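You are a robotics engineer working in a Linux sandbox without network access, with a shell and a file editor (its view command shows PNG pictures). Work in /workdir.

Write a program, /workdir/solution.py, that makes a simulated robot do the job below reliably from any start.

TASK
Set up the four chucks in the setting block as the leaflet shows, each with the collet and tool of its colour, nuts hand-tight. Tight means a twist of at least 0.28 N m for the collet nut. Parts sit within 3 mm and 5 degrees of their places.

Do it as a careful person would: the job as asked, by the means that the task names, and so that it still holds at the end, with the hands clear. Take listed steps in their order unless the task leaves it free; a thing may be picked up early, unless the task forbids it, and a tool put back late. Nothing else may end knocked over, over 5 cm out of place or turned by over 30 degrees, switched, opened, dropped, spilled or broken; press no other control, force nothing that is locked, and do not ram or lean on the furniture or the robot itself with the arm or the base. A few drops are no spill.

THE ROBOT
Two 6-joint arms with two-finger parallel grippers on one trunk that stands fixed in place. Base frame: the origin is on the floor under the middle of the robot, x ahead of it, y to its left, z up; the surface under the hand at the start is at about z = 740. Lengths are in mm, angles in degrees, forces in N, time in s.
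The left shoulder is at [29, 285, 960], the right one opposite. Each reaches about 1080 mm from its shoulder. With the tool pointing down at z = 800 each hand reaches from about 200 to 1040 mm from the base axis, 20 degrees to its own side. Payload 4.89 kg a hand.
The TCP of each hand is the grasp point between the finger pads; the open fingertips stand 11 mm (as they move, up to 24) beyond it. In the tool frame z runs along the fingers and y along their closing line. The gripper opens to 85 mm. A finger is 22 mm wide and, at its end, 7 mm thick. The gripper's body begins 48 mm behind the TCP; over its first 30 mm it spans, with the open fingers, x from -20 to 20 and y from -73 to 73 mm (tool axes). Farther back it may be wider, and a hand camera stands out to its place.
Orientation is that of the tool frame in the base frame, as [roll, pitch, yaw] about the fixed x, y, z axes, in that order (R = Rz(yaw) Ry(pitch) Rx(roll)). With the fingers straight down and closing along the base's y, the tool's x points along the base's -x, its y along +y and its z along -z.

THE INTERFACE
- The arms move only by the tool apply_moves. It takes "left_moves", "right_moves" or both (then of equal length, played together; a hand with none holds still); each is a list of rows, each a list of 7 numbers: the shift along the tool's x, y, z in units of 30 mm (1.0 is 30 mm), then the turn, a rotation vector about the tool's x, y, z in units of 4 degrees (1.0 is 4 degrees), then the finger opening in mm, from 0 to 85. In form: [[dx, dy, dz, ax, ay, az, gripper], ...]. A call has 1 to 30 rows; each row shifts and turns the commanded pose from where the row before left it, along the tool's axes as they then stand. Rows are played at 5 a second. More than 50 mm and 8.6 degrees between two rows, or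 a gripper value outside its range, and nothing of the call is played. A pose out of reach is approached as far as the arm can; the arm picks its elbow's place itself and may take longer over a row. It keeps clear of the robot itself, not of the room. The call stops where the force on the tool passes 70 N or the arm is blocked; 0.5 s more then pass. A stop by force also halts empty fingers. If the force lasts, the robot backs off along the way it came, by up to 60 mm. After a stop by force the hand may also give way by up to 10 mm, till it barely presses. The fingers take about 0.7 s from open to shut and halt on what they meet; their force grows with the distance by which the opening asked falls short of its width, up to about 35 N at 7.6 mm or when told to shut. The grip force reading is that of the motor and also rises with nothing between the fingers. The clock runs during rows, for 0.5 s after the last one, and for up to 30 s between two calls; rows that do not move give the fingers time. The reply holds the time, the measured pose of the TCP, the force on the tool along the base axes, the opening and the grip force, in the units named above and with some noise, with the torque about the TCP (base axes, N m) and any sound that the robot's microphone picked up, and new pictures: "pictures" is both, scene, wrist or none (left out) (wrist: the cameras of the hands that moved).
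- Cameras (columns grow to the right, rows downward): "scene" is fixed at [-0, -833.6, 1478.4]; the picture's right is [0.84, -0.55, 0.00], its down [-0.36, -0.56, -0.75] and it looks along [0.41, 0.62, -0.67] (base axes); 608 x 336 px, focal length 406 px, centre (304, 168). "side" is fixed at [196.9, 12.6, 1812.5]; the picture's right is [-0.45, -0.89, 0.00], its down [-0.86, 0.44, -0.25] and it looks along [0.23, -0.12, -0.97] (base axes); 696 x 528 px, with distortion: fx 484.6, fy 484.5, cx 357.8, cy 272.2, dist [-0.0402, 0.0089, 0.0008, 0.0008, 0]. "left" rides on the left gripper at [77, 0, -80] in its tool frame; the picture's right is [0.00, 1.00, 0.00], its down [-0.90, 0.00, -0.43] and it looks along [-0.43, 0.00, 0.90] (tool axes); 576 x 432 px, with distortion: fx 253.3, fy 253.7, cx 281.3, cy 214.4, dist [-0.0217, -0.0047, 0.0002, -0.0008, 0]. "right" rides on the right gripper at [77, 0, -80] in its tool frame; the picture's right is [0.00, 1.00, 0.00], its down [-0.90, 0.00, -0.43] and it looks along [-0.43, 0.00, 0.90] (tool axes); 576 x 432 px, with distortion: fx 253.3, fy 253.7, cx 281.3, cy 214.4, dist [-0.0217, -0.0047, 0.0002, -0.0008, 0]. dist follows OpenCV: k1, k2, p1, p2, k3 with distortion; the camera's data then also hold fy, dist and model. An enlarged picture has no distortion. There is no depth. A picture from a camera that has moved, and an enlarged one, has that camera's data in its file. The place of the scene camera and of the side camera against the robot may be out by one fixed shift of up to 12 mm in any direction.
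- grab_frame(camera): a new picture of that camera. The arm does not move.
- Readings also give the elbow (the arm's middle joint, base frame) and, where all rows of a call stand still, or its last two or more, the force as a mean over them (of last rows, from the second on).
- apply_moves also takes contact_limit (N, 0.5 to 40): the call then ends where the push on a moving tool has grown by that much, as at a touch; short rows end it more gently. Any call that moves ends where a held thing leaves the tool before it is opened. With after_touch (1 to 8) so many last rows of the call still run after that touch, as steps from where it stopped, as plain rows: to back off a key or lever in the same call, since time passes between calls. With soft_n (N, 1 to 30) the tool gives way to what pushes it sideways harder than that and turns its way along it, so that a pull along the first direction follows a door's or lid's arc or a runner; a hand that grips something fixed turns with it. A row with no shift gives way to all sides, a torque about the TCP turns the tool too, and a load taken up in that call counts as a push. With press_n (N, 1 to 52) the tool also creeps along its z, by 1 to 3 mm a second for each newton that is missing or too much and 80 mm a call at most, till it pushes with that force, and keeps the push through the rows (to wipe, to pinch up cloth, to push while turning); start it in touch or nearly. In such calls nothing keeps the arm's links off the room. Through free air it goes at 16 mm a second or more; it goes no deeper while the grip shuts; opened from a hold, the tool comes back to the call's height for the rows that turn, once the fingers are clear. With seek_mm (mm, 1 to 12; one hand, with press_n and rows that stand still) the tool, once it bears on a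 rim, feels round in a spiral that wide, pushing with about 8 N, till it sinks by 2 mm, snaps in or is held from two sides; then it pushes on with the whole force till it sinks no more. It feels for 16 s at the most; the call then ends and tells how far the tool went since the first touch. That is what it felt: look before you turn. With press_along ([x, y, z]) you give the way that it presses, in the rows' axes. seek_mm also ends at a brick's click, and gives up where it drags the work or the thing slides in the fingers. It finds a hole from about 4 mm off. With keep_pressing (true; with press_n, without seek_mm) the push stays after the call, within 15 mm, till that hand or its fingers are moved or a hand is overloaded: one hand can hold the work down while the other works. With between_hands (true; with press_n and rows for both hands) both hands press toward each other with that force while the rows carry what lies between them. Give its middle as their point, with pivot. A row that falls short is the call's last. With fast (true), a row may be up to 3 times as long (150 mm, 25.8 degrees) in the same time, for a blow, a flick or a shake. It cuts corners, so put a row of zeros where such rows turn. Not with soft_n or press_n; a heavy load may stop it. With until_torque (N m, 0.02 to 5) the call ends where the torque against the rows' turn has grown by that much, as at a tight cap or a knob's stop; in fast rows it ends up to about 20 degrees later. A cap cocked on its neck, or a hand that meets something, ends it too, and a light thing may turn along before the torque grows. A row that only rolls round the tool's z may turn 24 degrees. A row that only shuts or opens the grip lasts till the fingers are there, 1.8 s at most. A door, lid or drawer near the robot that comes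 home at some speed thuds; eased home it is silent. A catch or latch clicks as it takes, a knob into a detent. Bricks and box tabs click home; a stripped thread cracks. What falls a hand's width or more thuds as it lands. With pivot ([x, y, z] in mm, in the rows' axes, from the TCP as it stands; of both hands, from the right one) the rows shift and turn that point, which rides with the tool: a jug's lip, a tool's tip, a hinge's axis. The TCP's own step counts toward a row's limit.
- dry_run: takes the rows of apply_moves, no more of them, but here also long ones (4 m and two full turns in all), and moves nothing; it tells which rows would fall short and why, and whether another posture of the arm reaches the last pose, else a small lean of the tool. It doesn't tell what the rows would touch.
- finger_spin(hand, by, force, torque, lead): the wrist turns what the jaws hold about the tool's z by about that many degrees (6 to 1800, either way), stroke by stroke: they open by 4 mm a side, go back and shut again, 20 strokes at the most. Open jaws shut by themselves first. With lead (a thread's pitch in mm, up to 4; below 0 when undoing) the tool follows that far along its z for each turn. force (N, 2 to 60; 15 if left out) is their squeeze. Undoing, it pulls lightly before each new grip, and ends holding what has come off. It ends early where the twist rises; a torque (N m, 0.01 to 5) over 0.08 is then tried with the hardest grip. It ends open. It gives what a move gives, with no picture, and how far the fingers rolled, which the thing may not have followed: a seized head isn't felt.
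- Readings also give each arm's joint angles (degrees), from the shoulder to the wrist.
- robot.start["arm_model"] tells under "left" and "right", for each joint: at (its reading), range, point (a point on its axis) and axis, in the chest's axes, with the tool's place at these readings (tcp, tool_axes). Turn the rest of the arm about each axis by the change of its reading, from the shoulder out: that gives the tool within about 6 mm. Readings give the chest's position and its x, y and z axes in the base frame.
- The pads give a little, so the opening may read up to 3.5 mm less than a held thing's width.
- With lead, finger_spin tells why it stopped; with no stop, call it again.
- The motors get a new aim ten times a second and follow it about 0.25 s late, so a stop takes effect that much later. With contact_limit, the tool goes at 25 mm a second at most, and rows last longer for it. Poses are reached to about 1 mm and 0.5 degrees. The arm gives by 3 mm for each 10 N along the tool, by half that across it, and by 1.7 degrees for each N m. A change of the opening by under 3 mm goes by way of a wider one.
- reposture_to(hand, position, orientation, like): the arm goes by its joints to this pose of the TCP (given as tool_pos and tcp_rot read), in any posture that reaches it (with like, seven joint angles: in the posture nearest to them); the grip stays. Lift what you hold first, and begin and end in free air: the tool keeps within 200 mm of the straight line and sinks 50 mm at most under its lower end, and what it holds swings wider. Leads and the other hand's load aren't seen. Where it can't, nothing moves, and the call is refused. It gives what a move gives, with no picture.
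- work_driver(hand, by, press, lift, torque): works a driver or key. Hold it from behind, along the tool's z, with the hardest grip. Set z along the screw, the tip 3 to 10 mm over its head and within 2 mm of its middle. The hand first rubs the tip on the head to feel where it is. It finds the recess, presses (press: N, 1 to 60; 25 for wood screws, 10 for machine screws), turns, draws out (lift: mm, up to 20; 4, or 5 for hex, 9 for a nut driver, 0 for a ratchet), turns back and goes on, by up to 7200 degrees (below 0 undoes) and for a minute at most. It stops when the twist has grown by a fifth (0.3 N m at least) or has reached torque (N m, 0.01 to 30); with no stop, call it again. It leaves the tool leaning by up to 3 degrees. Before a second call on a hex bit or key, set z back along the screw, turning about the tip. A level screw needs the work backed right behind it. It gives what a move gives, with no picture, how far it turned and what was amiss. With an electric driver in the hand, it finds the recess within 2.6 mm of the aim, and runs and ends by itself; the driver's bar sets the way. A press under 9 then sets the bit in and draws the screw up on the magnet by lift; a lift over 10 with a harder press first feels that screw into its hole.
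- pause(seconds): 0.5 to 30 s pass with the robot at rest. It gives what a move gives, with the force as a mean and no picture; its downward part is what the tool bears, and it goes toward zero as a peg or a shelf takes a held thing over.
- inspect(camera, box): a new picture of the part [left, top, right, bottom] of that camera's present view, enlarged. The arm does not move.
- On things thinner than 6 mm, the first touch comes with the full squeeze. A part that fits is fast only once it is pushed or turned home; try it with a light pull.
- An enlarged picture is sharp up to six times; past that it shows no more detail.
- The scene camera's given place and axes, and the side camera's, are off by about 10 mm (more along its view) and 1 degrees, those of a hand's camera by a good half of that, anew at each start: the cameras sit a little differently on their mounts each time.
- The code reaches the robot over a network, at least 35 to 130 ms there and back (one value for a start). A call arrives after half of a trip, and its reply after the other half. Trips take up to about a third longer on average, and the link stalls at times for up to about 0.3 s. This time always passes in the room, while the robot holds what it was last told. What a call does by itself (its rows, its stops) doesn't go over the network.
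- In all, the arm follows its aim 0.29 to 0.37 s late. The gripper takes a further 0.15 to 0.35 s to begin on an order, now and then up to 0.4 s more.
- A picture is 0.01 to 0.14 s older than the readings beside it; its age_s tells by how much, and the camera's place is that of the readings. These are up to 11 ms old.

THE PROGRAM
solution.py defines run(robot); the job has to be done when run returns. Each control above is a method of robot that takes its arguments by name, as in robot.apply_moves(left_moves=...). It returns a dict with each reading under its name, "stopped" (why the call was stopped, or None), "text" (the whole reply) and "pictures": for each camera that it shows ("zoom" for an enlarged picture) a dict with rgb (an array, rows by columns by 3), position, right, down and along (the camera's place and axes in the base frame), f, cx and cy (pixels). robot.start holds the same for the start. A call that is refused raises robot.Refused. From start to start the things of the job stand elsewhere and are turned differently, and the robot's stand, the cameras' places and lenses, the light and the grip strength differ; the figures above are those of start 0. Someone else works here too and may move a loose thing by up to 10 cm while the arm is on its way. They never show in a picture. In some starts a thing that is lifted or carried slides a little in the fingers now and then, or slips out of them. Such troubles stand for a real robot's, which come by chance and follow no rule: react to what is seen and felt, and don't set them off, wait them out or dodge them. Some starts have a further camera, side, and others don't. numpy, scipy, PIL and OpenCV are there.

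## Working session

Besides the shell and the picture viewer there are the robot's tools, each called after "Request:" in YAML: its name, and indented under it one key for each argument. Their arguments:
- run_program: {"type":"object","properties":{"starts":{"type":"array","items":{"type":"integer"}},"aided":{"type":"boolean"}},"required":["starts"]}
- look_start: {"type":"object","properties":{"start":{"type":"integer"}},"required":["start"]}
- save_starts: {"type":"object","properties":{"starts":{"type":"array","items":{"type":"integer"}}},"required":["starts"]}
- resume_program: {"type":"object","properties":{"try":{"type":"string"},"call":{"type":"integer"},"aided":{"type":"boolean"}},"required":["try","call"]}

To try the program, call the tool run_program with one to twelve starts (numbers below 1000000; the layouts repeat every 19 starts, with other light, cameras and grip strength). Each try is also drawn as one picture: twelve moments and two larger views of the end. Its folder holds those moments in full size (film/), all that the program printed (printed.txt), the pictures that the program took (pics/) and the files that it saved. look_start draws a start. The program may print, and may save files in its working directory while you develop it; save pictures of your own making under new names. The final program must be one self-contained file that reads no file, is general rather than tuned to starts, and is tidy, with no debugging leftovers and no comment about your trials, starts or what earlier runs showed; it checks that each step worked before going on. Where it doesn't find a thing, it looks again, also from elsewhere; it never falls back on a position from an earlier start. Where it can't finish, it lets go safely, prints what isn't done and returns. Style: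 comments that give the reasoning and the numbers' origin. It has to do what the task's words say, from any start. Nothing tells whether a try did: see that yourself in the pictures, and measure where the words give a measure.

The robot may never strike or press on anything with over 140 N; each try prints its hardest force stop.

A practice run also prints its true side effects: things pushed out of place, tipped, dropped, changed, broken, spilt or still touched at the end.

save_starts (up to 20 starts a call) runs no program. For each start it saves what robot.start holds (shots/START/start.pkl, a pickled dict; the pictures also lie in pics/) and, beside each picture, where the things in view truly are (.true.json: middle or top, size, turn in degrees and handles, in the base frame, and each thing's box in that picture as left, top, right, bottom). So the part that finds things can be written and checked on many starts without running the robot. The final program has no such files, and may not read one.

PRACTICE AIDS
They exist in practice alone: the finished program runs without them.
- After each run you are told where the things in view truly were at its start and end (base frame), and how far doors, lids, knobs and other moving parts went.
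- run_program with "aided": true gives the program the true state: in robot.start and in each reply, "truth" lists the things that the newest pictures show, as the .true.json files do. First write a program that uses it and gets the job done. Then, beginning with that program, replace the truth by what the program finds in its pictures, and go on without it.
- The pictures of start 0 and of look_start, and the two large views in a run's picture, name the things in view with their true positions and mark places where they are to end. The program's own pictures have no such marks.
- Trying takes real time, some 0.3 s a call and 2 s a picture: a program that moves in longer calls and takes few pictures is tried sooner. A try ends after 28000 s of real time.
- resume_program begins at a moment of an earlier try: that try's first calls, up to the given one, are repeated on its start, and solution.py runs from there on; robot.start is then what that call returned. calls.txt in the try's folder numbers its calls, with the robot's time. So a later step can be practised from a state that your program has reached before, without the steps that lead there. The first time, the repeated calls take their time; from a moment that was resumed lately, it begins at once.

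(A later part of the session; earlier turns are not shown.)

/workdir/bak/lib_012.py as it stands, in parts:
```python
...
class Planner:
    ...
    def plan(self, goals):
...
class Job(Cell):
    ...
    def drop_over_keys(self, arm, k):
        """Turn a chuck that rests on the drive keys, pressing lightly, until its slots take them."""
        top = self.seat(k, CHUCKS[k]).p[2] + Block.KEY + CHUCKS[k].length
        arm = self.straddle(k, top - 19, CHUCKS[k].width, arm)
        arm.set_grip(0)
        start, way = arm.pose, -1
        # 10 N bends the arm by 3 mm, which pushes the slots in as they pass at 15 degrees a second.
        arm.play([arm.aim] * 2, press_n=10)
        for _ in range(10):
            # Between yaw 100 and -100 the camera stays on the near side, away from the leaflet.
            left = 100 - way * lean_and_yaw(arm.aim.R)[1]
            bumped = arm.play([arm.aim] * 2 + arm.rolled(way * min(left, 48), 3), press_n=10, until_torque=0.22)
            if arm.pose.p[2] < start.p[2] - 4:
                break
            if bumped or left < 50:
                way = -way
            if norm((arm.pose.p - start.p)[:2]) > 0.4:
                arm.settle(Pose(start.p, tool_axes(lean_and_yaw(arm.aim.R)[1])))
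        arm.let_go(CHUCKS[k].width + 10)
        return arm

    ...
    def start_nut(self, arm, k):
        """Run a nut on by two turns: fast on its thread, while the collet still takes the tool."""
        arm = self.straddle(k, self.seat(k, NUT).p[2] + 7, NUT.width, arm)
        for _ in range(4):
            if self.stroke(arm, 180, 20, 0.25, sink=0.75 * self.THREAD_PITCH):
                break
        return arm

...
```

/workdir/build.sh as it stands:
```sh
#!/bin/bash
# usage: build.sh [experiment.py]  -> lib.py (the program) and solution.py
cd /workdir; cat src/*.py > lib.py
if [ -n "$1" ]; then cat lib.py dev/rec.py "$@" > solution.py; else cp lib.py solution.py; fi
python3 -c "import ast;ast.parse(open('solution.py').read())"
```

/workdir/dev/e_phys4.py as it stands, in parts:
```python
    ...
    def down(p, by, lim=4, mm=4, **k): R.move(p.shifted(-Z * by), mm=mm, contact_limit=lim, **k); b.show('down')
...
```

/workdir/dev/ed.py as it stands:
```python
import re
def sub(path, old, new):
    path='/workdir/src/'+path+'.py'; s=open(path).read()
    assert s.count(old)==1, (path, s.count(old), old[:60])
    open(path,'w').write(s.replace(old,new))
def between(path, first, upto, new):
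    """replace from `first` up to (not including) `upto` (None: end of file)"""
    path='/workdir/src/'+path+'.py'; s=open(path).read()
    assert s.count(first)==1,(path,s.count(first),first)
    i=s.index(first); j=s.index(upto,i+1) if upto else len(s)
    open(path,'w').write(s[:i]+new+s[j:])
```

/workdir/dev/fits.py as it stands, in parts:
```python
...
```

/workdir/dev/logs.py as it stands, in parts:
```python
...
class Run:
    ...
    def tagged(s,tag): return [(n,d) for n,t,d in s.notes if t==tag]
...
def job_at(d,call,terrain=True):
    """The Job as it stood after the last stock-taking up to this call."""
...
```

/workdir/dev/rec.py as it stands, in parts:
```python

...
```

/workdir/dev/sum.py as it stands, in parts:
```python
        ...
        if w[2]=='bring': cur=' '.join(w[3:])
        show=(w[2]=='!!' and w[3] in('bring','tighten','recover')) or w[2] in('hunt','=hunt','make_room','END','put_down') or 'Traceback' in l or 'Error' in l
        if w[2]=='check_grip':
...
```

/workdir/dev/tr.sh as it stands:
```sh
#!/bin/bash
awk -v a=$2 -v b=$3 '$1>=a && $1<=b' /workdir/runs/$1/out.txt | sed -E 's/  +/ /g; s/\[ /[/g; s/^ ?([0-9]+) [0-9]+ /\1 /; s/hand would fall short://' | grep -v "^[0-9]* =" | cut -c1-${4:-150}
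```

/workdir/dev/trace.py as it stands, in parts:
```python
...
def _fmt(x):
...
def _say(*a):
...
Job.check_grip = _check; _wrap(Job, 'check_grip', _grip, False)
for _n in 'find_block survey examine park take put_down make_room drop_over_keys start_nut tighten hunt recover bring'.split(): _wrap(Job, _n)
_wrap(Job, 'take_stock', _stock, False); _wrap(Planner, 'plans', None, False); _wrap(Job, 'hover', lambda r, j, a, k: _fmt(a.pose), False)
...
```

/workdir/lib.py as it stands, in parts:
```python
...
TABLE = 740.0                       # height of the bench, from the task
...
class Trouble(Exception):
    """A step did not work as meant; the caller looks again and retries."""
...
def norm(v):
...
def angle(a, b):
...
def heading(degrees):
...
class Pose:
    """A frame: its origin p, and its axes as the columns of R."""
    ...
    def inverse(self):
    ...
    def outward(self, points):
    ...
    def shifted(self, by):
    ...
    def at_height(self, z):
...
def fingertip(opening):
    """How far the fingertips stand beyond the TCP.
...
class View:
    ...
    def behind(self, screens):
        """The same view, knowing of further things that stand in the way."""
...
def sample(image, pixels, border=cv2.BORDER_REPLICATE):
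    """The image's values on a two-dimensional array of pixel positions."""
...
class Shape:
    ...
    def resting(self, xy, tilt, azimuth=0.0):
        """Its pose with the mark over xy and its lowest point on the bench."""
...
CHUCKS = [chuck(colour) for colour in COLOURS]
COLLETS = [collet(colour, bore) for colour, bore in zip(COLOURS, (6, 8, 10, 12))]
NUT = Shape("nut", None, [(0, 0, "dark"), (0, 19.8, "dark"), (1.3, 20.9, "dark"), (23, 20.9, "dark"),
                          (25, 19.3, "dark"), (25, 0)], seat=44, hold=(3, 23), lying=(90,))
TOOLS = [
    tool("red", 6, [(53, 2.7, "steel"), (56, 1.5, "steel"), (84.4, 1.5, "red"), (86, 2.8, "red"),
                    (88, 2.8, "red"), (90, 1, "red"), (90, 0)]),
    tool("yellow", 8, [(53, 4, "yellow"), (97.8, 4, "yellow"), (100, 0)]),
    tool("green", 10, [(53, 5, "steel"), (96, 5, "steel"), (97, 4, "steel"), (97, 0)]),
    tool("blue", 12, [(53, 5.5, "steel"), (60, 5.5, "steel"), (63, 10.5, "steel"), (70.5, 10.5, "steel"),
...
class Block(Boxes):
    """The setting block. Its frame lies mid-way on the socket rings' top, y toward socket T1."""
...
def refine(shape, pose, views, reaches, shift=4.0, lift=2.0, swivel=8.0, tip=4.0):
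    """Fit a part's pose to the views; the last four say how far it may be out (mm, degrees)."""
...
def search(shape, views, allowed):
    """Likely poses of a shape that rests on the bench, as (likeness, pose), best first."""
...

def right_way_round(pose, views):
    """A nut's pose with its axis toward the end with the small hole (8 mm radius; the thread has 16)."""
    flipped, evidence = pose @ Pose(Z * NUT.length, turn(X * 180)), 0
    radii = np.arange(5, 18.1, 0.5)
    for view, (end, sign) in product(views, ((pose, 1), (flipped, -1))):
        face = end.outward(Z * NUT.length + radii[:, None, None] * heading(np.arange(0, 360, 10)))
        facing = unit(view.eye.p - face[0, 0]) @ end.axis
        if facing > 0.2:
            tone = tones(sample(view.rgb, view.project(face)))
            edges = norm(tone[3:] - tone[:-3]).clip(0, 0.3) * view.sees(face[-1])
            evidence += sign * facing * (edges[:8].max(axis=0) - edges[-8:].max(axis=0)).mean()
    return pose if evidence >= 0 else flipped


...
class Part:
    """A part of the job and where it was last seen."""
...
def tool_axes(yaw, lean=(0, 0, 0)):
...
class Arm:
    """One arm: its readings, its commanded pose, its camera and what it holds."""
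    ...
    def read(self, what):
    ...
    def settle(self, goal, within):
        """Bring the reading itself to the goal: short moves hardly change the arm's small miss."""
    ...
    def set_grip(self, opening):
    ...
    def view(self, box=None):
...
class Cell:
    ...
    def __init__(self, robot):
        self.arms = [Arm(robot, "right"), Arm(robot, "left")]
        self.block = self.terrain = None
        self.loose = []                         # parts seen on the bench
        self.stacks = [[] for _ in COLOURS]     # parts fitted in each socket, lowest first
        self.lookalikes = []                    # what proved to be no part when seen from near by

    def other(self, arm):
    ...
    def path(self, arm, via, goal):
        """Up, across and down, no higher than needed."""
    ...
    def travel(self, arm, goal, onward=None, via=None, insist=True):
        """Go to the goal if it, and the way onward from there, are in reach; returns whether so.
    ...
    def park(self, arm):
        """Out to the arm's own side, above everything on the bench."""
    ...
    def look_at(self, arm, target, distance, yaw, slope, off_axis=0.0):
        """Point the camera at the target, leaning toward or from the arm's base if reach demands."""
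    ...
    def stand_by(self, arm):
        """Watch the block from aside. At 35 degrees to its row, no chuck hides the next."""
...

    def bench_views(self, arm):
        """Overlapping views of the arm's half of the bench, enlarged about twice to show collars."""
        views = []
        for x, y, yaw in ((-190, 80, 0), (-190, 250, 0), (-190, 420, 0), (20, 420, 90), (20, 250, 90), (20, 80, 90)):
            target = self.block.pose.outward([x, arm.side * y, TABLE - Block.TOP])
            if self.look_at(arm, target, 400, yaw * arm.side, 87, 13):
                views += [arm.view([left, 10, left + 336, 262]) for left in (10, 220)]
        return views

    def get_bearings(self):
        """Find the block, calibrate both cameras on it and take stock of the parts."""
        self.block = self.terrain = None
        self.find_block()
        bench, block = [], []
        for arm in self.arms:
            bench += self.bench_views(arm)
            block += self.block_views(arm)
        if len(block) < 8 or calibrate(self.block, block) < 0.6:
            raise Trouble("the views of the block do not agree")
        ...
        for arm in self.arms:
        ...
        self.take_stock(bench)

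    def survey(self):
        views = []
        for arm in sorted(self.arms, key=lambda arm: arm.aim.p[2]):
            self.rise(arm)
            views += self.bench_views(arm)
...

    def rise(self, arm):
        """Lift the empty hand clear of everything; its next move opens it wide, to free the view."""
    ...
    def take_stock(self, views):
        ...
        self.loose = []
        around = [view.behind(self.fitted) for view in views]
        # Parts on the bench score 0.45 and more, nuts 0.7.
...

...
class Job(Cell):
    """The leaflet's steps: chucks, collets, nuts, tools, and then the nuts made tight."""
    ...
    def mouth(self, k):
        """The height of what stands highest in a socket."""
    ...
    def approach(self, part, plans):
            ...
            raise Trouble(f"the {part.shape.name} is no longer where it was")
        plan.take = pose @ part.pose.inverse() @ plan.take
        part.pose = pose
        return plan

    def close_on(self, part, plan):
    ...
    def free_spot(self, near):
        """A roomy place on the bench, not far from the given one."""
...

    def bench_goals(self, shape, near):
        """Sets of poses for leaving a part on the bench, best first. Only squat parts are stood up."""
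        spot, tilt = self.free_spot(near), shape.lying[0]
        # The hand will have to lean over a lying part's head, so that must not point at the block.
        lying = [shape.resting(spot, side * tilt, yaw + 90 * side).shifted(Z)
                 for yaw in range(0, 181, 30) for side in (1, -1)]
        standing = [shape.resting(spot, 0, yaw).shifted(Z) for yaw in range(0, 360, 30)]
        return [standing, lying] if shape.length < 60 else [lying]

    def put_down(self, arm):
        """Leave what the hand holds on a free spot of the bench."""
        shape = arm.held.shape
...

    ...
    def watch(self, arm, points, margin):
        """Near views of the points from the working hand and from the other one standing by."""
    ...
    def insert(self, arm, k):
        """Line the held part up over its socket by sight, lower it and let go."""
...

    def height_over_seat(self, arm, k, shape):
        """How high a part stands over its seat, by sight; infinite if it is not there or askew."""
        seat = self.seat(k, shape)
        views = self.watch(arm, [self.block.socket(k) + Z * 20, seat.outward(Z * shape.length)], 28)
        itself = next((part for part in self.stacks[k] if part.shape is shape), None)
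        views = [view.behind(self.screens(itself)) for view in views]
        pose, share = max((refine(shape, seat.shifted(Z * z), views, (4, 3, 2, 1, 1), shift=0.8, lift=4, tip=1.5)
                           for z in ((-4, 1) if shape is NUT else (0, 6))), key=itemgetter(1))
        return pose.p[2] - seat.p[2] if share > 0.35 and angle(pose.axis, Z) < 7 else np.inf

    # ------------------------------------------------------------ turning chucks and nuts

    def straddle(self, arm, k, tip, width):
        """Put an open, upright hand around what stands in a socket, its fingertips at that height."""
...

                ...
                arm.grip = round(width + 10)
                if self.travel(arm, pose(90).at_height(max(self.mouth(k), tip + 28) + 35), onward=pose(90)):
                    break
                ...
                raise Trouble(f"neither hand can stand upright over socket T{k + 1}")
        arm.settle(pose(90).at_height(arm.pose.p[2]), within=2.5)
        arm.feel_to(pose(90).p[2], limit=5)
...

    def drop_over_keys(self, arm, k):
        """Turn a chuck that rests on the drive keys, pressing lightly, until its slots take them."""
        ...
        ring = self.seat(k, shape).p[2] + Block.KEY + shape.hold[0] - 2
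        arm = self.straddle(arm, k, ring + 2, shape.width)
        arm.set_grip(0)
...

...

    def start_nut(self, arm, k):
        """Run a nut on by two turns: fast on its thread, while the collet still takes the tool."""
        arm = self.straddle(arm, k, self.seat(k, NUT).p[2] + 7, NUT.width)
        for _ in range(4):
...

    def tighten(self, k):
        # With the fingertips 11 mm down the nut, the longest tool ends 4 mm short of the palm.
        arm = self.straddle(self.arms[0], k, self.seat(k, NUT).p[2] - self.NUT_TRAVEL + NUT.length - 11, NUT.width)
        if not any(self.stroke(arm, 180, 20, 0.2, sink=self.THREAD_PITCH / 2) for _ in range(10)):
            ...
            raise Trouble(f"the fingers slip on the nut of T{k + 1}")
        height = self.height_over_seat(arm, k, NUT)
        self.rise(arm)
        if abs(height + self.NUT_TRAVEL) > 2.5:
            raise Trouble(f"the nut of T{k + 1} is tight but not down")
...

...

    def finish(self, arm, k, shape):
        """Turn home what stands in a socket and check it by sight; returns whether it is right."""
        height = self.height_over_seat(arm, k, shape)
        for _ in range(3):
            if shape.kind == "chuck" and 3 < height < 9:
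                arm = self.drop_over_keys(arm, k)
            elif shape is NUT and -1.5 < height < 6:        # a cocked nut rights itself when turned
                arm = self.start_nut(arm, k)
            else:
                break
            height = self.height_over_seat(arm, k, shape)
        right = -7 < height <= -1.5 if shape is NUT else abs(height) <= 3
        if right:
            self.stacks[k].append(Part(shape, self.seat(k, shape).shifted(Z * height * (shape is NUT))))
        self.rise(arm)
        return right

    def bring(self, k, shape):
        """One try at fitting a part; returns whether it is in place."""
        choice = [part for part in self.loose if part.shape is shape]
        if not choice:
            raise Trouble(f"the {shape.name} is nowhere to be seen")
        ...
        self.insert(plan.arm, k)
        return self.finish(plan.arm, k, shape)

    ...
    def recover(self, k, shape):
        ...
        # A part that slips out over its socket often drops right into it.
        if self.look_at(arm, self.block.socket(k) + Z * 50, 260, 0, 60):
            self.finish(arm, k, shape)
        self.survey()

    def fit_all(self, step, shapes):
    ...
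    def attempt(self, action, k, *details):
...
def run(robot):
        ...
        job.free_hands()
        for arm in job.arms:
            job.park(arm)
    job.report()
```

```bash
cd /workdir && cp lib.py bak/lib_014.py && python3 dev/sum.py runs/014_start*
```

```text
== 014_start209
  98 stock  16: <green collet [337.9 -153.5 749.5] t84.3@177> <blue chuck [423.5 -130.4 744. ] t74.8@-144> <green chuck [515.6 -92.2 744.4] t74.9@170> cpu17
  193 2 green chuck slid [-0.7 -0.2 3.1] swung 15.1 like 0.71
  199 2 green chuck slid [1.3 0. -3.7] swung 3.0 like 0.74
  242 3 blue chuck slid [0.7 -0.1 -1.3] swung 16.6 like 0.71
  321 !! bring ('the blue collet is no longer where it was')
  377 stock  10: <green collet [338.1 -153.7 749.2] t84.4@177> cpu10
  436 !! bring ('the nut slipped out of the fingers')
  506 !! bring ('the nut cannot be brought to its socket in this grip')
  506 put_down right
  565 hunt nut [24]
  574 =hunt -> True cpu20
  574 stock  8: <nut [580.6 -103.9 897.2] l0@-135 y-180> cpu29
  583 make_room <nut [580.6 -103.8 896.7] l0@85 y-180> [24]
  591 put_down right
  595 1 nut False
  652 stock  8: <nut [375.6 -226.6 761.1] t90.4@-150> cpu8
  908 !! bring ('the blue tool slipped out of the fingers')
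  970 END cpu 168 wall 3076
== 014_start211
  98 stock  16: <green chuck [476.5 128.3 743.9] t74.4@-99> <blue chuck [495.9 -106.4 748.2] t74.5@-171> cpu16
  200 2 green chuck slid [-2.7 0.2 4.3] swung 5.3 like 0.41
  204 2 green chuck slid [5.1 0.2 -3.1] swung 3.7 like 0.69
  256 3 blue chuck slid [-2.2 0.2 2.5] swung 5.0 like 0.56
  260 3 blue chuck slid [3. -0.2 -3.8] swung 2.5 like 0.65
  299 !! bring ('the red collet is no longer where it was')
  849 END cpu 86 wall 3038
== 014_start212
  98 stock  16: <yellow chuck [357.2 -100.7 744.2] t74.5@-112> <blue chuck [444.7 -73.9 745.9] t76.2@176> cpu16
  142 !! bring ('the green chuck slipped out of the fingers')
  202 stock  15: <yellow chuck [357.4 -100.7 744.5] t74.5@-112> <blue chuck [444.7 -74. 745.6] t75.9@176> cpu13
  257 1 yellow chuck slid [-0.2 0. -0.5] swung 15.3 like 0.75
  313 3 blue chuck slid [1.3 -0.1 -0.9] swung 16.7 like 0.74
  385 1 yellow collet False
  441 hunt yellow collet [24]
  450 =hunt -> True cpu11
  450 stock  11: <yellow collet [495.6 -180. 848.4] t33.3@-178> cpu22
  470 2 green collet False
  526 hunt yellow collet [24]
  535 =hunt -> True cpu10
  535 stock  10: <yellow collet [480.3 -181.8 843.3] t3.5@34> cpu20
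  557 1 yellow collet False
  613 hunt yellow collet [24]
  622 =hunt -> True cpu9
  622 stock  10: <yellow collet [481. -178.5 843.5] t1.9@-95> cpu19
  665 1 yellow collet False
  721 hunt yellow collet [24]
  730 =hunt -> True cpu8
  730 stock  9: <yellow collet [480.4 -179.4 843.3] t1.6@-6> cpu17
  750 1 yellow collet False
  806 hunt yellow collet [24]
  815 =hunt -> True cpu8
  815 stock  9: <yellow collet [480. -180.5 843.3] t0.7@55> cpu18
  950 END cpu 187 wall 3028
== 014_start216
  277 !! bring ('the green collet slipped out of the fingers')
  347 2 green collet slid [-1.5 0.2 1.8] swung 0.4 like 0.87
  427 !! bring ('the nut slipped out of the fingers')
  495 !! bring ('the nut slipped out of the fingers')
  880 END cpu 96 wall 2990
== 014_start219
  212 3 blue chuck slid [0.2 -0.2 -2.2] swung 0.5 like 0.67
  293 2 green collet slid [-1.4 -0.1 2. ] swung 0.4 like 0.83
  702 END cpu 62 wall 2598
== 014_start220
  98 stock  16: <green collet [395.8 37. 750.3] t85.2@-90> <blue chuck [449.8 34.7 761. ] t90.1@150> cpu13
  245 3 blue chuck slid [0.5 -0. -1.7] swung 31.3 like 0.64
  337 3 blue collet False
  393 stock  9: <green collet [396. 36.8 750.2] t85.0@-90> cpu11
  402 make_room <green collet [396.2 37. 749.8] t85.5@-88> [24]
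  413 put_down right
  417 2 green collet False
  474 stock  9: <green collet [396.1 36.9 750. ] t85.3@-90> cpu11
  894 END cpu 95 wall 2970
== 014_start222
  98 hunt blue tool [24]
  107 =hunt -> False cpu3
  107 stock  15: <yellow chuck [441.2 112.8 747.8] t78.4@5> cpu17
  121 0 red chuck slid [0.9 0.4 -2.1] swung 0.1 like 0.73
  249 1 yellow chuck slid [0.6 0.3 1.4] swung 27.1 like 0.84
  589 !! bring ('the blue tool is nowhere to be seen')
  775 END cpu 73 wall 2920
== 014_start224
  98 hunt yellow chuck [24]
  107 =hunt -> True cpu15
  121 0 red chuck slid [1.3 0.1 -2.3] swung 0.4 like 0.69
  755 END cpu 82 wall 2939
== 014_start225
  98 stock  16: <green chuck [501.9 210.3 740.6] t74.3@71> cpu17
  221 2 green chuck slid [-0.2 0.1 -0.7] swung 17.9 like 0.90
  712 END cpu 65 wall 2567
== 014_start226
  98 stock  16: <green chuck [788.8 390.6 745. ] t75.0@92> cpu16
  741 END cpu 76 wall 2823
```

```bash
cd /workdir && dev/tr.sh 014_start212 240 300; echo; dev/tr.sh 014_start212 365 390
```

```text
248 fit yellow chuck ([358.2 -100.3 744.1] t74.5@-112, 0.74)
248 orient yellow chuck [326.5 -178.1 767.6] (, , ) -> (0.75, [358.2 -100.3 744.2] t74.5@-112) 
248 fit yellow chuck ([358.2 -100.3 744.2] t74.5@-112, 0.74)
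248 plans -> [6] cpu5
251 fit yellow chuck ([358. -99.9 744.6] t74.7@-112, 0.69)
251 take <yellow chuck [358. -99.9 744.6] t74.7@-112> Plan(right [323.4 -202.3 786.9] l26@-49 y59 o46)
253 feel_to right 788.92 5 -> False [323.9 -202.6 789. ] l25@-49 y59 
254 feel_to right 786.92 4 1.50 -> False [323.9 -202.7 787.1] l25@-49 y59 
257 check_grip right () -> None slid [-0.2 0. -0.5] swung 15.3 like 0.75 
259 hover right 1 -> None [465.7 -181. 952. ] l61@180 y180 
261 fit block ([480.3 -219.7 811.8] t0.0@0, 0.75)
261 check_grip right (, ) -> None slid [0.6 0.2 -0.3] swung 0.9 like 0.74 
261 fit block ([480.2 -219.9 812. ] t0.0@0, 0.85)
261 sight right 1 -> [480.1 -180.9 746. ] <yellow chuck [476.8 -181.9 836.5] t1.0@21> 
263 feel_to right 872.79 4 -> False [480.6 -181.5 757.1] t0.3@92 
264 feel_to right 866.29 4 2 -> True [481.3 -180.6 752.4] t0.3@136 
267 fit yellow chuck ([484.1 -180.6 746.7] t1.6@176, 0.79)
267 fit yellow chuck ([483. -181. 750.7] t1.3@159, 0.78)
267 height_over_seat right 1 yellow chuck -> 0.68 
268 bring 3 blue chuck
268 examine <blue chuck [444.7 -74. 745.6] t75.9@176>
275 objection right [346.6 -29.5 909.5] l5@110 y-70 right  row 2, 3, 4, 5, 6, 7, 8, 9, 10 (row 2: the arm would meet the other arm; short by 2.0 mm an
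275 park left
280 fit blue chuck ([444.6 -73.7 744.7] t75.2@177, 0.68)
280 orient blue chuck [360.9 -68.8 766.6] (, , ) -> (0.64, [444.7 -73.7 744.7] t75.2@177) cpu2
280 fit blue chuck ([444.6 -73.7 744.7] t75.2@177, 0.68)
280 plans -> [6] cpu8
283 objection right [332.6 -75. 784.3] l57@-164 y-32 right  row 1, 2, 3, 4, 5, 6, 7, 8, 9, 10, 12, 14, 15 (row 1: the arm would meet the other arm; sh
283 park left
286 objection right [332.6 -75. 784.3] l57@-164 y-32 right  row 15 (row 15: the arm would meet the robot's body; short by 25.0 mm and 0.0 degrees; no 
287 objection right [332.6 -75. 784.3] l57@-164 y-32 right  row 15 (row 15: the arm would meet the robot's body; short by 25.0 mm and 0.0 degrees; no 
290 objection right [332.6 -75. 784.3] l57@-164 y-32 right  row 1, 2, 3, 4, 5, 6, 7, 8, 9, 10, 12, 14, 15 (row 1: the arm would meet the other arm; sh
290 park left
293 objection right [332.6 -75. 784.3] l57@-164 y-32 right  row 15 (row 15: the arm would meet the robot's body; short by 25.0 mm and 0.0 degrees; no 
294 objection right [332.6 -75. 784.3] l57@-164 y-32 right  row 15 (row 15: the arm would meet the robot's body; short by 25.0 mm and 0.0 degrees; no 
297 objection right [329.5 -70. 779.3] l57@-164 y148 right  row 2, 3, 4, 5, 6, 7, 8, 9, 10, 11, 12, 13, 14, 15, 16, 17, 18 (row 2: the arm would meet 
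297 park left
300 objection right [329.5 -70. 779.3] l57@-164 y148 right  row 18 (row 18: the arm would meet the robot's body; short by 31.0 mm and 0.0 degrees; no 

367 fit yellow collet ([348.8 -606.4 741. ] t0.1@-149, 1.00)
367 take <yellow collet [348.8 -606.4 741. ] t0.1@-149> Plan(right [348.7 -606.4 788. ] l0@-149 y-75 o40)
369 feel_to right 789.97 5 -> False [348.9 -607. 789.5] l0@15 y-75 
370 feel_to right 787.97 4 1.50 -> False [349.7 -606. 788.4] l0@60 y-75 
374 hover right 1 -> None [480.6 -182.9 925.1] l0@131 y15 
376 fit yellow chuck ([481.7 -180.4 747. ] t0.0@0, 0.34)
376 check_grip right (, ) -> None slid [-0.6 0.1 0.8] swung 0.1 like 0.82 
376 fit yellow chuck ([481.8 -180.4 746.9] t0.0@0, 0.41)
376 sight right 1 -> [481.8 -180.4 837.9] <yellow collet [481.2 -182.8 876.7] t0.3@116> 
378 feel_to right 902.79 4 -> False [481.3 -179.1 855.6] t0.3@116 
380 feel_to right 896.29 4 2 -> False [482.5 -180.7 848.4] t0.3@134 
381 feel_to right 884.29 4 3 -> True [482.4 -180.9 843.4] t0.3@116 
384 fit yellow collet ([479.8 -180.5 838.3] t0.4@-57, 0.26)
384 fit yellow collet ([481.5 -180.8 843.2] t0.5@23, 0.83)
384 height_over_seat right 1 yellow collet -> 6.21 
385 recover 1 yellow collet
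389 fit yellow collet ([482. -180.6 843.2] t0.1@160, 0.96)
389 fit yellow collet ([482. -180.5 843.2] t0.1@-172, 0.96)
389 height_over_seat right 1 yellow collet -> 6.22 
389 survey 
```

```bash
cd /workdir && dev/tr.sh 014_start209 425 445; echo ...; dev/tr.sh 014_start209 494 600 | grep -v "^5[1-5][0-9] "; echo; dev/tr.sh 014_start220 318 342
```

```text
425 fit green collet ([579.6 -259.2 837.3] t0.5@-35, 0.59)
425 fit green collet ([580.3 -259.4 842.3] t0.3@142, 0.25)
425 height_over_seat right 2 green collet -> 0.53 
426 bring 0 nut
426 plans -> [6] 
429 fit nut ([587.3 28.8 740.4] t0.0@-47, 0.60)
429 take <nut [587.3 28.8 740.4] t0.0@-47> Plan(right [587.3 28.8 765.8] l0@-47 y0 o56)
431 feel_to right 767.81 5 -> False [587.9 29.3 768.1] l0@-90 y-0 
432 feel_to right 765.81 4 1.50 -> False [587.9 29.5 765.9] l0@-90 y-0 
436 !! hover Trouble('the nut slipped out of the fingers')
436 !! bring Trouble('the nut slipped out of the fingers')
438 recover 0 nut
442 fit nut ([580.7 -103.2 854.7] t0.2@167, 0.13)
442 fit nut ([580.2 -103.4 857.4] t0.2@78, 0.09)
442 height_over_seat right 0 nut -> inf 
442 survey 
...
494 take_stock [24] -> None 8: cpu8
494 bring 0 nut
494 plans -> [4] 
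497 fit nut ([643.9 -17.1 741.6] t0.1@-177, 0.59)
497 take <nut [643.9 -17.1 741.6] t0.1@-177> Plan(right [643.9 -17.1 767. ] l0@-177 y0 o56)
499 feel_to right 769.02 5 -> False [644.5 -16.8 768. ] l0@-45 y-0 
500 feel_to right 767.02 4 1.50 -> False [644.6 -16.9 766.8] l0@-45 y-0 
504 hover right 0 -> None [581.1 -103.8 914.3] l0@15 y15 
506 fit red chuck ([581. -103.8 745.6] t0.0@0, 0.73)
506 check_grip right (, ) -> None slid [-0.3 -0.2 1.2] swung 2.3 like 0.50 
506 fit red chuck ([580.7 -103.5 745.1] t0.0@0, 0.71)
506 sight right 0 -> [580.7 -103.5 855.1] <nut [580.3 -104.2 912.9] l2@-167 y-165> 
506 !! hover Trouble('the nut cannot be brought to its socket in this grip')
506 !! bring Trouble('the nut cannot be brought to its socket in this grip')
506 put_down right
506 !! put_down Trouble('there is no room to put the nut down')
507 feel_to right 740.00 4 -> True [580.7 -104. 896.9] l2@-167 y-165 
509 recover 0 nut
565 hunt nut [24]
565 orient nut [487.2 -416.1 914. ] () -> (0.50, [477. -421.6 926.4] l65@-180 y0) 
565 orient nut [400.2 -489. 746. ] (, , ) -> (0.48, [406.4 -481.6 749.2] l89@-0 y-0) 
565 orient nut [399.9 -415.1 746. ] (, , ) -> (0.48, [406.4 -411.6 738.2] t90.7@-180) 
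565 orient nut [399.7 -461.3 752. ] (, , ) -> (0.48, [406.6 -463.1 744. ] t90.7@-180) 
565 orient nut [394.9 -453.2 821. ] (, , ) -> (0.59, [407.9 -457.3 822.8] l77@4 y3) 
565 orient nut [400.1 -522.5 749. ] (, , ) -> (0.47, [406.6 -520.2 743.5] l89@1 y0) 
565 orient nut [543.1 -220.3 773. ] (, , ) -> (0.02, [563. -218. 775.9] l44@-5 y-10) 
565 orient nut [419.7 309.4 758. ] (, , ) -> (0.29, [418.7 306.1 770.2] l15@-125 y77) 
565 orient nut [499. -708.4 749. ] (, , ) -> (0.28, [503.6 -706.3 746.6] l82@-7 y-10) 
565 orient nut [483.4 -548.7 749. ] (, , ) -> (0.65, [500.8 -556. 755.2] t85.9@179) 
565 orient nut [580.3 -103.1 873.3] (, , ) -> (0.71, [579.4 -99.1 876.3] t19.9@-72) 
565 orient nut [580.3 -181.1 873.3] (, , ) -> (0.31, [582.8 -177.8 875.6] l6@85 y180) 
565 orient nut [580.4 -259.1 873.3] (, , ) -> (0.32, [593.1 -255.8 863.2] l66@29 y55) 
565 orient nut [580.5 -337.1 873.3] (, , ) -> (0.40, [574.6 -324.7 851. ] t60.3@-30) 
565 examine <nut [579.4 -99.1 876.3] t19.9@-72>
574 fit nut ([579.4 -102.3 873.2] t9.1@-63, 0.69)
574 orient nut [580.7 -103.1 888. ] (, , ) -> (0.66, [580.6 -103.9 872.2] t0.1@65) 
574 fit nut ([580.6 -103.9 872.2] t0.2@-135, 0.88)
574 take_stock [24] -> None 8: <nut [580.6 -103.9 897.2] l0@-135 y-180> cpu29
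574 bring 1 nut
574 examine <nut [580.6 -103.9 897.2] l0@-135 y-180>
583 fit nut ([580.6 -103.8 896.7] l0@82 y-180, 0.90)
583 orient nut [580.6 -103.9 884.7] (, , ) -> (0.68, [580.6 -103.7 896.7] l1@79 y120) 
583 fit nut ([580.6 -103.8 896.7] l0@85 y-180, 0.90)
583 plans -> () cpu6
583 make_room <nut [580.6 -103.8 896.7] l0@85 y-180> [24]
583 plans -> () cpu6
583 plans -> [6] cpu2
586 fit nut ([579.9 -104.2 896.3] l0@96 y-180, 0.88)
586 take <nut [579.9 -104.2 896.3] l0@96 y-180> Plan(right [569.4 -110.3 888. ] l65@-150 y30 o56)
588 feel_to right 889.97 5 -> False [569.8 -109.8 889.6] l65@-150 y30 
589 feel_to right 887.97 4 1.50 -> False [569.7 -109.8 887.6] l65@-150 y30 
591 put_down right
594 feel_to right 770.42 3 3 -> True [377.1 -229.4 761.7] t90.1@-150 
595 recover 1 nut
600 fit nut ([579.9 -181.6 850.1] t0.2@73, 0.10)
600 fit nut ([580.4 -181.1 858.3] t0.1@75, 0.06)
600 height_over_seat right 1 nut -> inf 
600 survey 

318 fit blue collet ([282.3 -291.8 741.5] t0.1@-115, 1.00)
318 take <blue collet [282.3 -291.8 741.5] t0.1@-115> Plan(right [289.7 -291.9 786.5] l30@-0 y0 o40)
320 feel_to right 788.53 5 -> False [290.2 -290.7 788.8] l30@0 y0 
322 feel_to right 786.53 4 1.50 -> False [289.8 -292.5 786.3] l30@0 y0 
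326 hover right 3 -> None [536.5 -131.7 923.3] l30@29 y30 
328 fit blue chuck ([530.2 -137.6 745.9] t0.0@0, 0.76)
328 check_grip right (, ) -> None slid [-0.5 0.2 1.1] swung 1.0 like 0.56 
328 fit blue chuck ([529.8 -137. 745.8] t0.0@0, 0.77)
328 sight right 3 -> [529.8 -137. 836.8] <blue collet [529.3 -135.3 877.3] t0.9@14> 
330 feel_to right 899.43 4 -> False [529.1 -138. 852.4] t0.0@-177 
332 feel_to right 892.93 4 2 -> False [530.8 -136.9 846.6] t0.0@-177 
333 feel_to right 880.93 4 3 -> True [530.2 -137. 839.4] t0.0@-177 
336 fit blue collet ([530.2 -136.8 834.6] t0.0@168, 0.65)
336 fit blue collet ([530. -137.4 841.6] t0.3@139, 0.73)
336 height_over_seat right 3 blue collet -> 4.66 
337 recover 3 blue collet
341 fit blue collet ([530.1 -137. 837.3] t0.4@-124, 0.99)
341 fit blue collet ([530.1 -137. 837.4] t0.5@-119, 0.99)
341 height_over_seat right 3 blue collet -> 0.39 
341 survey 
```

```bash
cd /workdir && python3 dev/fits.py w=480 c=2 014_start212 267 014_start220 336
```

```text
(no output)
```

View /workdir/v/p.png

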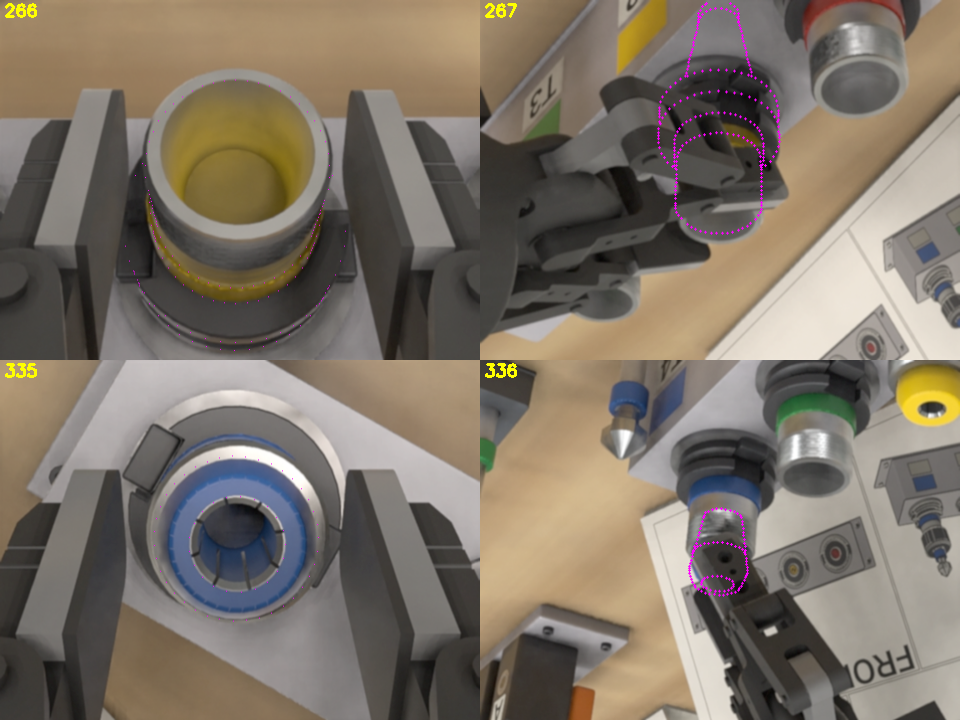

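```bash
cd /workdir && dev/tr.sh 014_start222 97 108; cat > /tmp/a.py <<'E'
import sys; sys.path.insert(0,'/workdir/dev')
from logs import *
from lib import *
import glob,os
for d in sorted(glob.glob('/workdir/runs/014_*')):
    d=os.path.basename(d); r,j=job_at(d,110,False)
    out=[]
    for s in CHUCKS+COLLETS+TOOLS+[NUT]:
        f=search(s,j.sv,j.on_bench)
        true=[p for p in j.loose if p.shape is s]
        good=[max([sc for sc,p in f if norm(Part(s,p).mark-t.mark)<6],default=0) for t in true]
        bad=max([sc for sc,p in f if all(norm(Part(s,p).mark-t.mark)>25 for t in j.loose)],default=0)
        out.append('%2.0f/%2.0f'%(100*min(good,default=-.01),100*bad))
    t=[p for p in j.loose if p.shape is TOOLS[3]]
    print(d[-3:],' '.join(out),flush=True)
E
python3 /tmp/a.py
```

```text
98 fit block ([480. -219.8 811.8] t0.0@0, 0.77)
98 calibrate [14] -> 0.77 [480. -219.8 811.8] t0.0@0[(array([4.2, 2.8, 3.9]), array([-0. , -0.1, -0.2])), (array([0.8, 6.2, -2.7]), array([0. , 0.1, 0
98 hunt blue tool [24]
98 orient blue tool [677. -136.8 818. ] () -> (0.24, [659.5 -148.4 859.7] l32@-160 y27) 
98 orient blue tool [710.8 -200.6 899. ] (, ) -> (0.23, [739.7 -158.3 904.5] l88@62 y122) 
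98 orient blue tool [655.5 -126. 794. ] (, ) -> (0.39, [679.4 -147.6 753.5] t31.5@131) 
98 examine <blue tool [679.4 -147.6 753.5] t31.5@131>
107 fit blue tool ([685.3 -142.5 754.9] t33.2@141, 0.13)
107 orient blue tool [663.5 -129. 793.4] (, , ) -> (0.33, [666.9 -166.1 756.4] t46.1@92) 
107 fit blue tool ([667. -166. 756.3] t45.6@93, 0.19)
107 take_stock [24] -> None 15: <yellow chuck [441.2 112.8 747.8] t78.4@5> cpu17
107 bring 0 red chuck
107 plans -> [6] 
209 67/44 63/42 70/ 0 70/33 70/36 71/ 0 71/31 73/ 0 73/34 56/ 0 66/31 55/ 0 92/43
211 64/31 55/17 66/ 0 61/ 8 74/30 76/ 0 70/31 71/ 0 74/33 54/ 0 65/20 63/28 78/47
212 61/33 71/39 66/30 61/41 79/26 65/28 68/30 63/ 0 75/33 51/ 0 67/28 58/ 0 83/40
216 64/ 0 58/40 69/ 0 70/ 0 71/42 64/28 60/32 72/ 0 73/38 52/ 0 66/31 51/ 0 82/46
219 67/33 59/43 73/15 64/30 68/29 58/27 59/ 0 74/ 0 76/36 53/ 0 67/29 60/48 93/43
220 71/35 56/37 69/ 0 70/ 0 64/28 70/23 76/31 81/ 0 73/36 54/ 0 67/21 42/37 79/48
222 58/40 74/42 65/ 0 68/36 66/35 68/28 69/31 76/ 0 73/43 52/30 66/22 -1/ 0 87/46
224 43/30 42/40 73/ 0 69/17 72/44 70/28 60/32 73/ 0 73/35 51/ 0 66/24 60/ 0 75/46
225 65/32 63/27 83/33 70/ 0 66/32 67/ 0 60/32 74/ 0 70/36 53/ 0 66/22 58/ 0 84/44
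226 68/28 59/39 71/32 71/ 0 68/35 57/17 63/31 73/ 0 74/34 55/ 0 68/21 56/ 0 90/34
```

View /workdir/runs/014_start226/film.png

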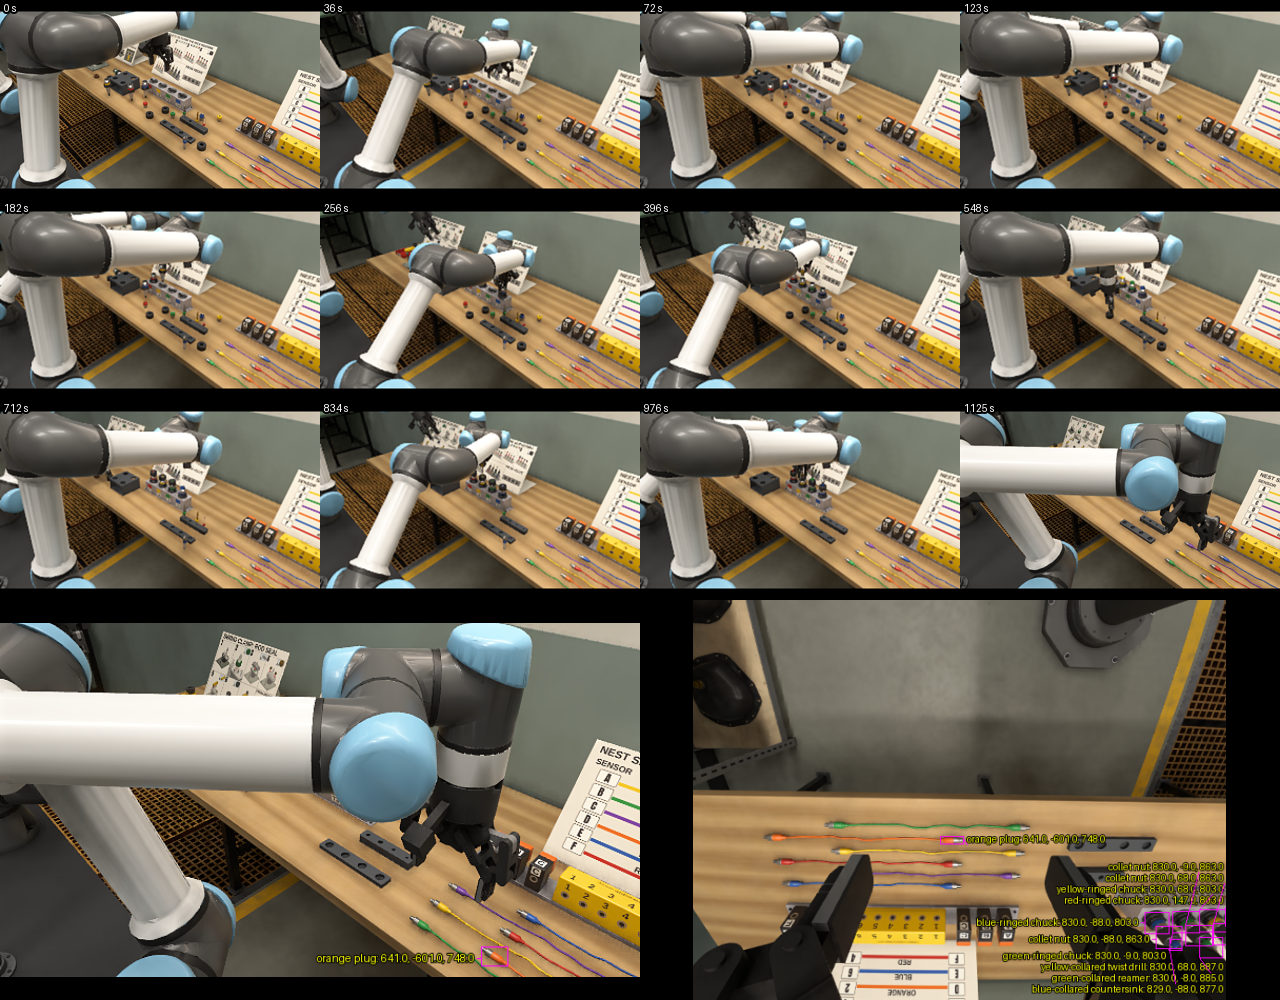

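```bash
cd /workdir && python3 - <<'E'
import sys; sys.path.insert(0,'dev')
from ed import *
between('80_job','    def height_over_seat','    # ------------------------------------------------------------ turning','''    def height_over_seat(self, arm, k, shape):
        """How high a part stands over its seat, by sight; infinite if it is not there or askew."""
        seat, socket = self.seat(k, shape), self.block.socket(k)
        self.rise(arm)
        self.look_at(arm, socket + Z * 50, 250, 0, 55)
        views = self.watch(arm, [socket + Z * 20, seat.outward(Z * shape.length)], 28)
        others = [part for part in self.fitted if part.shape is not shape or part not in self.stacks[k]]
        views = [view.behind([self.block] + others) for view in views]
        pose, share = max((refine(shape, seat.shifted(Z * z), views, (4, 3, 2, 1, 1), shift=0.8, lift=4, tip=1.5)
                           for z in ((-4, 1) if shape is NUT else (0, 6))), key=itemgetter(1))
        return pose.p[2] - seat.p[2] if share > 0.35 and angle(pose.axis, Z) < 7 else np.inf

''')
between('80_job','    def straddle','        arm.settle(pose(90).at_height(arm.pose.p[2]), within=2.5)','''    def straddle(self, k, tip, width):
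        """Put an open, upright hand around what stands in a socket, its fingertips at that height."""
        pose = Pose(np.r_[self.block.socket(k)[:2], tip + fingertip(width)], tool_axes(90))
        # A hand stands upright most easily about 550 mm from its base.
        for arm in sorted(self.arms, key=lambda arm: abs(norm((pose.p - arm.linkage.points[0])[:2]) - 550)):
            self.stand_by(self.other(arm))
            if self.travel(arm, pose.at_height(max(self.mouth(k), tip + 28) + 35), onward=pose):
                break
        else:
            raise Trouble(f"neither hand can stand upright over socket T{k + 1}")
        arm.set_grip(width + 10)
''')
s=open('src/80_job.py').read().replace('pose(90)','pose'); open('src/80_job.py','w').write(s)
sub('80_job','def drop_over_keys(self, arm, k)','def drop_over_keys(self, k)')
sub('80_job','self.straddle(arm, k, ring','self.straddle(k, ring')
sub('80_job','def start_nut(self, arm, k)','def start_nut(self, k)')
sub('80_job','self.straddle(arm, k, self','self.straddle(k, self')
sub('80_job','self.straddle(self.arms[0], k,','self.straddle(k,')
sub('80_job','''        height = self.height_over_seat(arm, k, NUT)
        self.rise(arm)
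        if abs(height + self.NUT_TRAVEL) > 2.5:''','''        if abs(self.height_over_seat(arm, k, NUT) + self.NUT_TRAVEL) > 2.5:''')
between('80_job','    def finish','    def bring','''    def finish(self, arm, k, shape):
        """Turn home what stands in a socket and check it by sight; returns whether it is right."""
        part = Part(shape, self.seat(k, shape).shifted(Z * Block.KEY))
        self.loose.append(part)
        height = self.height_over_seat(arm, k, shape)
        for _ in range(3):
            if shape.kind in ("chuck", "collet") and 3 < height < 9:    # the chuck is on top of the keys
                arm = self.drop_over_keys(k)
            elif shape is NUT and -1.5 < height < 6:        # a cocked nut rights itself when turned
                arm = self.start_nut(k)
            else:
                break
            height = self.height_over_seat(arm, k, shape)
        if not (-7 < height <= -1.5 if shape is NUT else abs(height) <= 3):
            return False
        part.pose = self.seat(k, shape).shifted(Z * height * (shape is NUT))
        self.loose.remove(part)
        self.stacks[k].append(part)
        return True

''')
sub('80_job','''        if self.look_at(arm, self.block.socket(k) + Z * 50, 260, 0, 60):
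            self.finish(arm, k, shape)
        self.survey()
''','''        self.attempt(self.finish, k, shape, arm)
        self.survey()
''')
sub('80_job','def finish(self, arm, k, shape)','def finish(self, k, shape, arm)')
sub('80_job','self.finish(plan.arm, k, shape)','self.finish(k, shape, plan.arm)')
sub('80_job','''        plan.take = pose @ part.pose.inverse() @ plan.take
        part.pose = pose
        return plan
''','''        plan.take = pose @ part.pose.inverse() @ plan.take
        part.pose = right_way_round(pose, views) if part.shape is NUT and part.standing else pose
        return plan if part.pose is pose else None
''')
between('80_job','    def bench_goals','    def put_down','''    def bench_goals(self, shape, near):
        """Sets of poses for leaving a part on the bench, best first. Long parts are better laid down."""
        spot, tilt = self.free_spot(near), shape.lying[0]
        # The hand will have to lean over a lying part's head, so that must not point at the block.
        lying = [shape.resting(spot, side * tilt, yaw + 90 * side).shifted(Z)
                 for yaw in range(0, 181, 30) for side in (1, -1)]
        standing, upended = ([shape.resting(spot, tilt, yaw).shifted(Z) for yaw in range(0, 360, 30)]
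                             for tilt in (0, 180))
        return [standing, lying, upended] if shape.length < 60 else [lying, standing, upended]

''')
between('60_cell','    def bench_views','    def get_bearings','''    def bench_views(self, arm):
        """Overlapping views of the arm's half of the bench, enlarged about twice to show collars."""
        stations = ((-190, 80, 0, 87), (-190, 250, 0, 87), (-190, 420, 0, 87), (40, 180, 0, 62), (40, 400, 0, 62),
                    (20, 420, 90, 87), (20, 250, 90, 87), (20, 80, 90, 87))
        # Each further survey looks from somewhere else, in case that something was hidden.
        views, aside = [], 35 * heading(137 * self.surveys) * (self.surveys > 0)
        for x, y, yaw, slope in stations:
            target = self.block.pose.outward([x, arm.side * y, TABLE - Block.TOP]) + aside
            if self.look_at(arm, target, 400, yaw * arm.side, slope, 13):
                views += [arm.view([left, 10, left + 336, 262]) for left in (10, 220)]
        return views

''')
sub('60_cell','''        self.lookalikes = []  ''','''        self.surveys = 0
        self.lookalikes = []  ''')
sub('60_cell','''    def survey(self):
        views = []
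''','''    def survey(self):
        views = []
        self.surveys += 1
''')
sub('60_cell','around = [view.behind(self.fitted) for view in views]','around = [view.behind(self.fitted + [self.block]) for view in views]')
sub('80_job','''        for arm in job.arms:
            job.park(arm)
''','''        for arm in job.arms:
            if not (job.terrain and job.stand_by(arm)):
                job.park(arm)
''')
E
./build.sh dev/trace.py; cat > /tmp/a.py <<'E'
import sys; sys.path.insert(0,'/workdir/dev')
from logs import *
from lib import *
import glob,os,inspect,lib
src=inspect.getsource(right_way_round).replace('return pose if evidence >= 0 else flipped','return evidence').replace('right_way_round','ev'); exec(src)
for d in sorted(glob.glob('/workdir/runs/014_*')):
    d=os.path.basename(d); r,j=job_at(d,110,False); out=[]
    for n,f in r.tagged('fit'):
        if f['shape']=='nut' and f['p'][2]<800 and f['share']>.3:
            out.append('%d:%d %.3f(%.2f)'%(n,len(f['views']),ev(Pose(f['p'],f['R']),[r.view(k) for k in f['views']]),f['share']))
    out.append('|')
    for n,f in r.tagged('fit'):
        if f['shape']=='nut' and f['share']==0:
            out.append('%.3f'%(ev(Pose(f['p'],f['R']),[r.view(k) for k in f['views'][:1]])))
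    print(d[-3:],*out)
E
python3 /tmp/a.py
```

```text
209 429:1 0.208(0.60) 497:1 -0.046(0.59) 655:1 0.200(0.89) 699:1 0.224(0.86) 745:3 0.150(0.92) 745:3 0.150(0.93) 748:1 0.093(0.95) 794:1 0.231(0.93) | -0.069 0.144 0.149 0.149 0.174
211 454:1 0.212(0.91) 497:1 0.206(0.96) 542:1 0.190(1.00) 595:1 0.225(0.86) | 0.142 0.150 0.103 0.179
212 818:1 0.230(0.96) 859:1 0.248(0.87) 902:1 0.225(0.74) | 0.175 0.176 0.172
216 378:1 0.208(0.99) 420:1 0.213(0.93) 488:1 0.193(0.82) 556:1 0.194(0.86) 595:1 0.217(0.73) 638:1 0.205(0.97) | 0.139 0.132 0.162 0.133
219 328:1 0.199(1.00) 366:1 0.155(0.94) 408:1 0.228(0.91) 450:1 0.201(0.96) | 0.133 0.131 0.141 0.143
220 407:1 0.202(0.90) 511:1 0.207(0.84) 555:1 0.203(0.84) 600:1 0.205(0.99) 642:1 0.214(0.93) | 0.148 0.144 0.136 0.137
222 355:1 0.239(0.93) 401:1 0.202(0.83) 440:1 0.206(0.92) 486:1 0.213(0.97) | 0.183 0.141 0.142 0.139
224 354:1 0.204(0.99) 404:1 0.190(0.96) 455:1 0.226(0.97) 504:1 0.207(0.89) | 0.109 0.087 0.111 0.164
225 334:1 0.200(0.69) 384:1 0.186(0.87) 432:1 0.204(0.99) 474:1 0.209(0.97) | 0.172 0.183 0.149 0.142
226 350:1 0.207(0.96) 396:1 0.200(0.91) 444:1 0.212(0.97) 494:1 0.201(0.99) | 0.133 0.145 0.092 0.105
```

```bash
cd /workdir && python3 - <<'E'
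import sys; sys.path.insert(0,'dev')
from ed import *
sub('42_search','''            evidence += sign * facing * (edges[:8].max(axis=0) - edges[-8:].max(axis=0)).mean()
''','''            # The inner circle outdoes the outer one by 0.2 on the top face and by -0.07 on the other.
            evidence += sign * facing * ((edges[:8].max(axis=0) - edges[-8:].max(axis=0)).mean() - 0.04)
''')
E
cat > dev/inject.py <<'E'
# ---- development: drop parts on purpose, to exercise the recovery
import random as _rnd
LIMIT = 6500; Job.TRIES = 6
_todo = {}
def _plan_drops(seed):
    g = _rnd.Random(seed)
    for name in g.sample([s.name for s in TOOLS], 3) + g.sample([s.name for s in CHUCKS], 1) + g.sample([s.name for s in COLLETS], 1) + ['nut']:
        _todo[name] = g.uniform(0.15, 1.0)
_play = Arm.play; _carry = [False]; _hv = Job.hover
def _hover(j, a, k):
    _carry[0] = True
    try: return _hv(j, a, k)
    finally: _carry[0] = False
Job.hover = _hover
def _playing(a, poses, **o):
    if _carry[0] and a.held and a.held.shape.name in _todo:
        n = max(1, int(_todo.pop(a.held.shape.name) * len(poses)))
        while n > 26:
            _play(a, poses[:20]); poses = poses[20:]; n -= 20
        part = (poses + poses[-1:] * 4)[:n + 3]
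        rows = a.rows(part)
        for row in list(rows.values())[0][n:]: row[6] = round(a.held.shape.width + 7)
        a.reply = a.robot.apply_moves(**rows); a.aim = part[-1]
        _say('DROP', _fmt(a.load), n, len(poses))
        name, a.held = a.held.shape.name, None
        _play(a, [a.aim.shifted(Z * 15), a.aim.shifted(Z * 30)]); a.set_grip(0)
        raise Trouble(f'dev drop of {name}')
    return _play(a, poses, **o)
Arm.play = _playing
def _no_tighten(j, k): j.tight[k] = True
Job.tighten = _no_tighten
_run2 = run
def run(robot):
    _plan_drops(str(robot.start['left_tool_pos']) + str(robot.start['right_force']))
    _run2(robot)
E
sed -i "s/'make_room','END'/'make_room','DROP','drag','END'/" dev/sum.py; sed -i "s/put_down make_room drop_over_keys/put_down make_room drag drop_over_keys/" dev/trace.py
./build.sh dev/trace.py dev/inject.py
```

```text
(no output)
```

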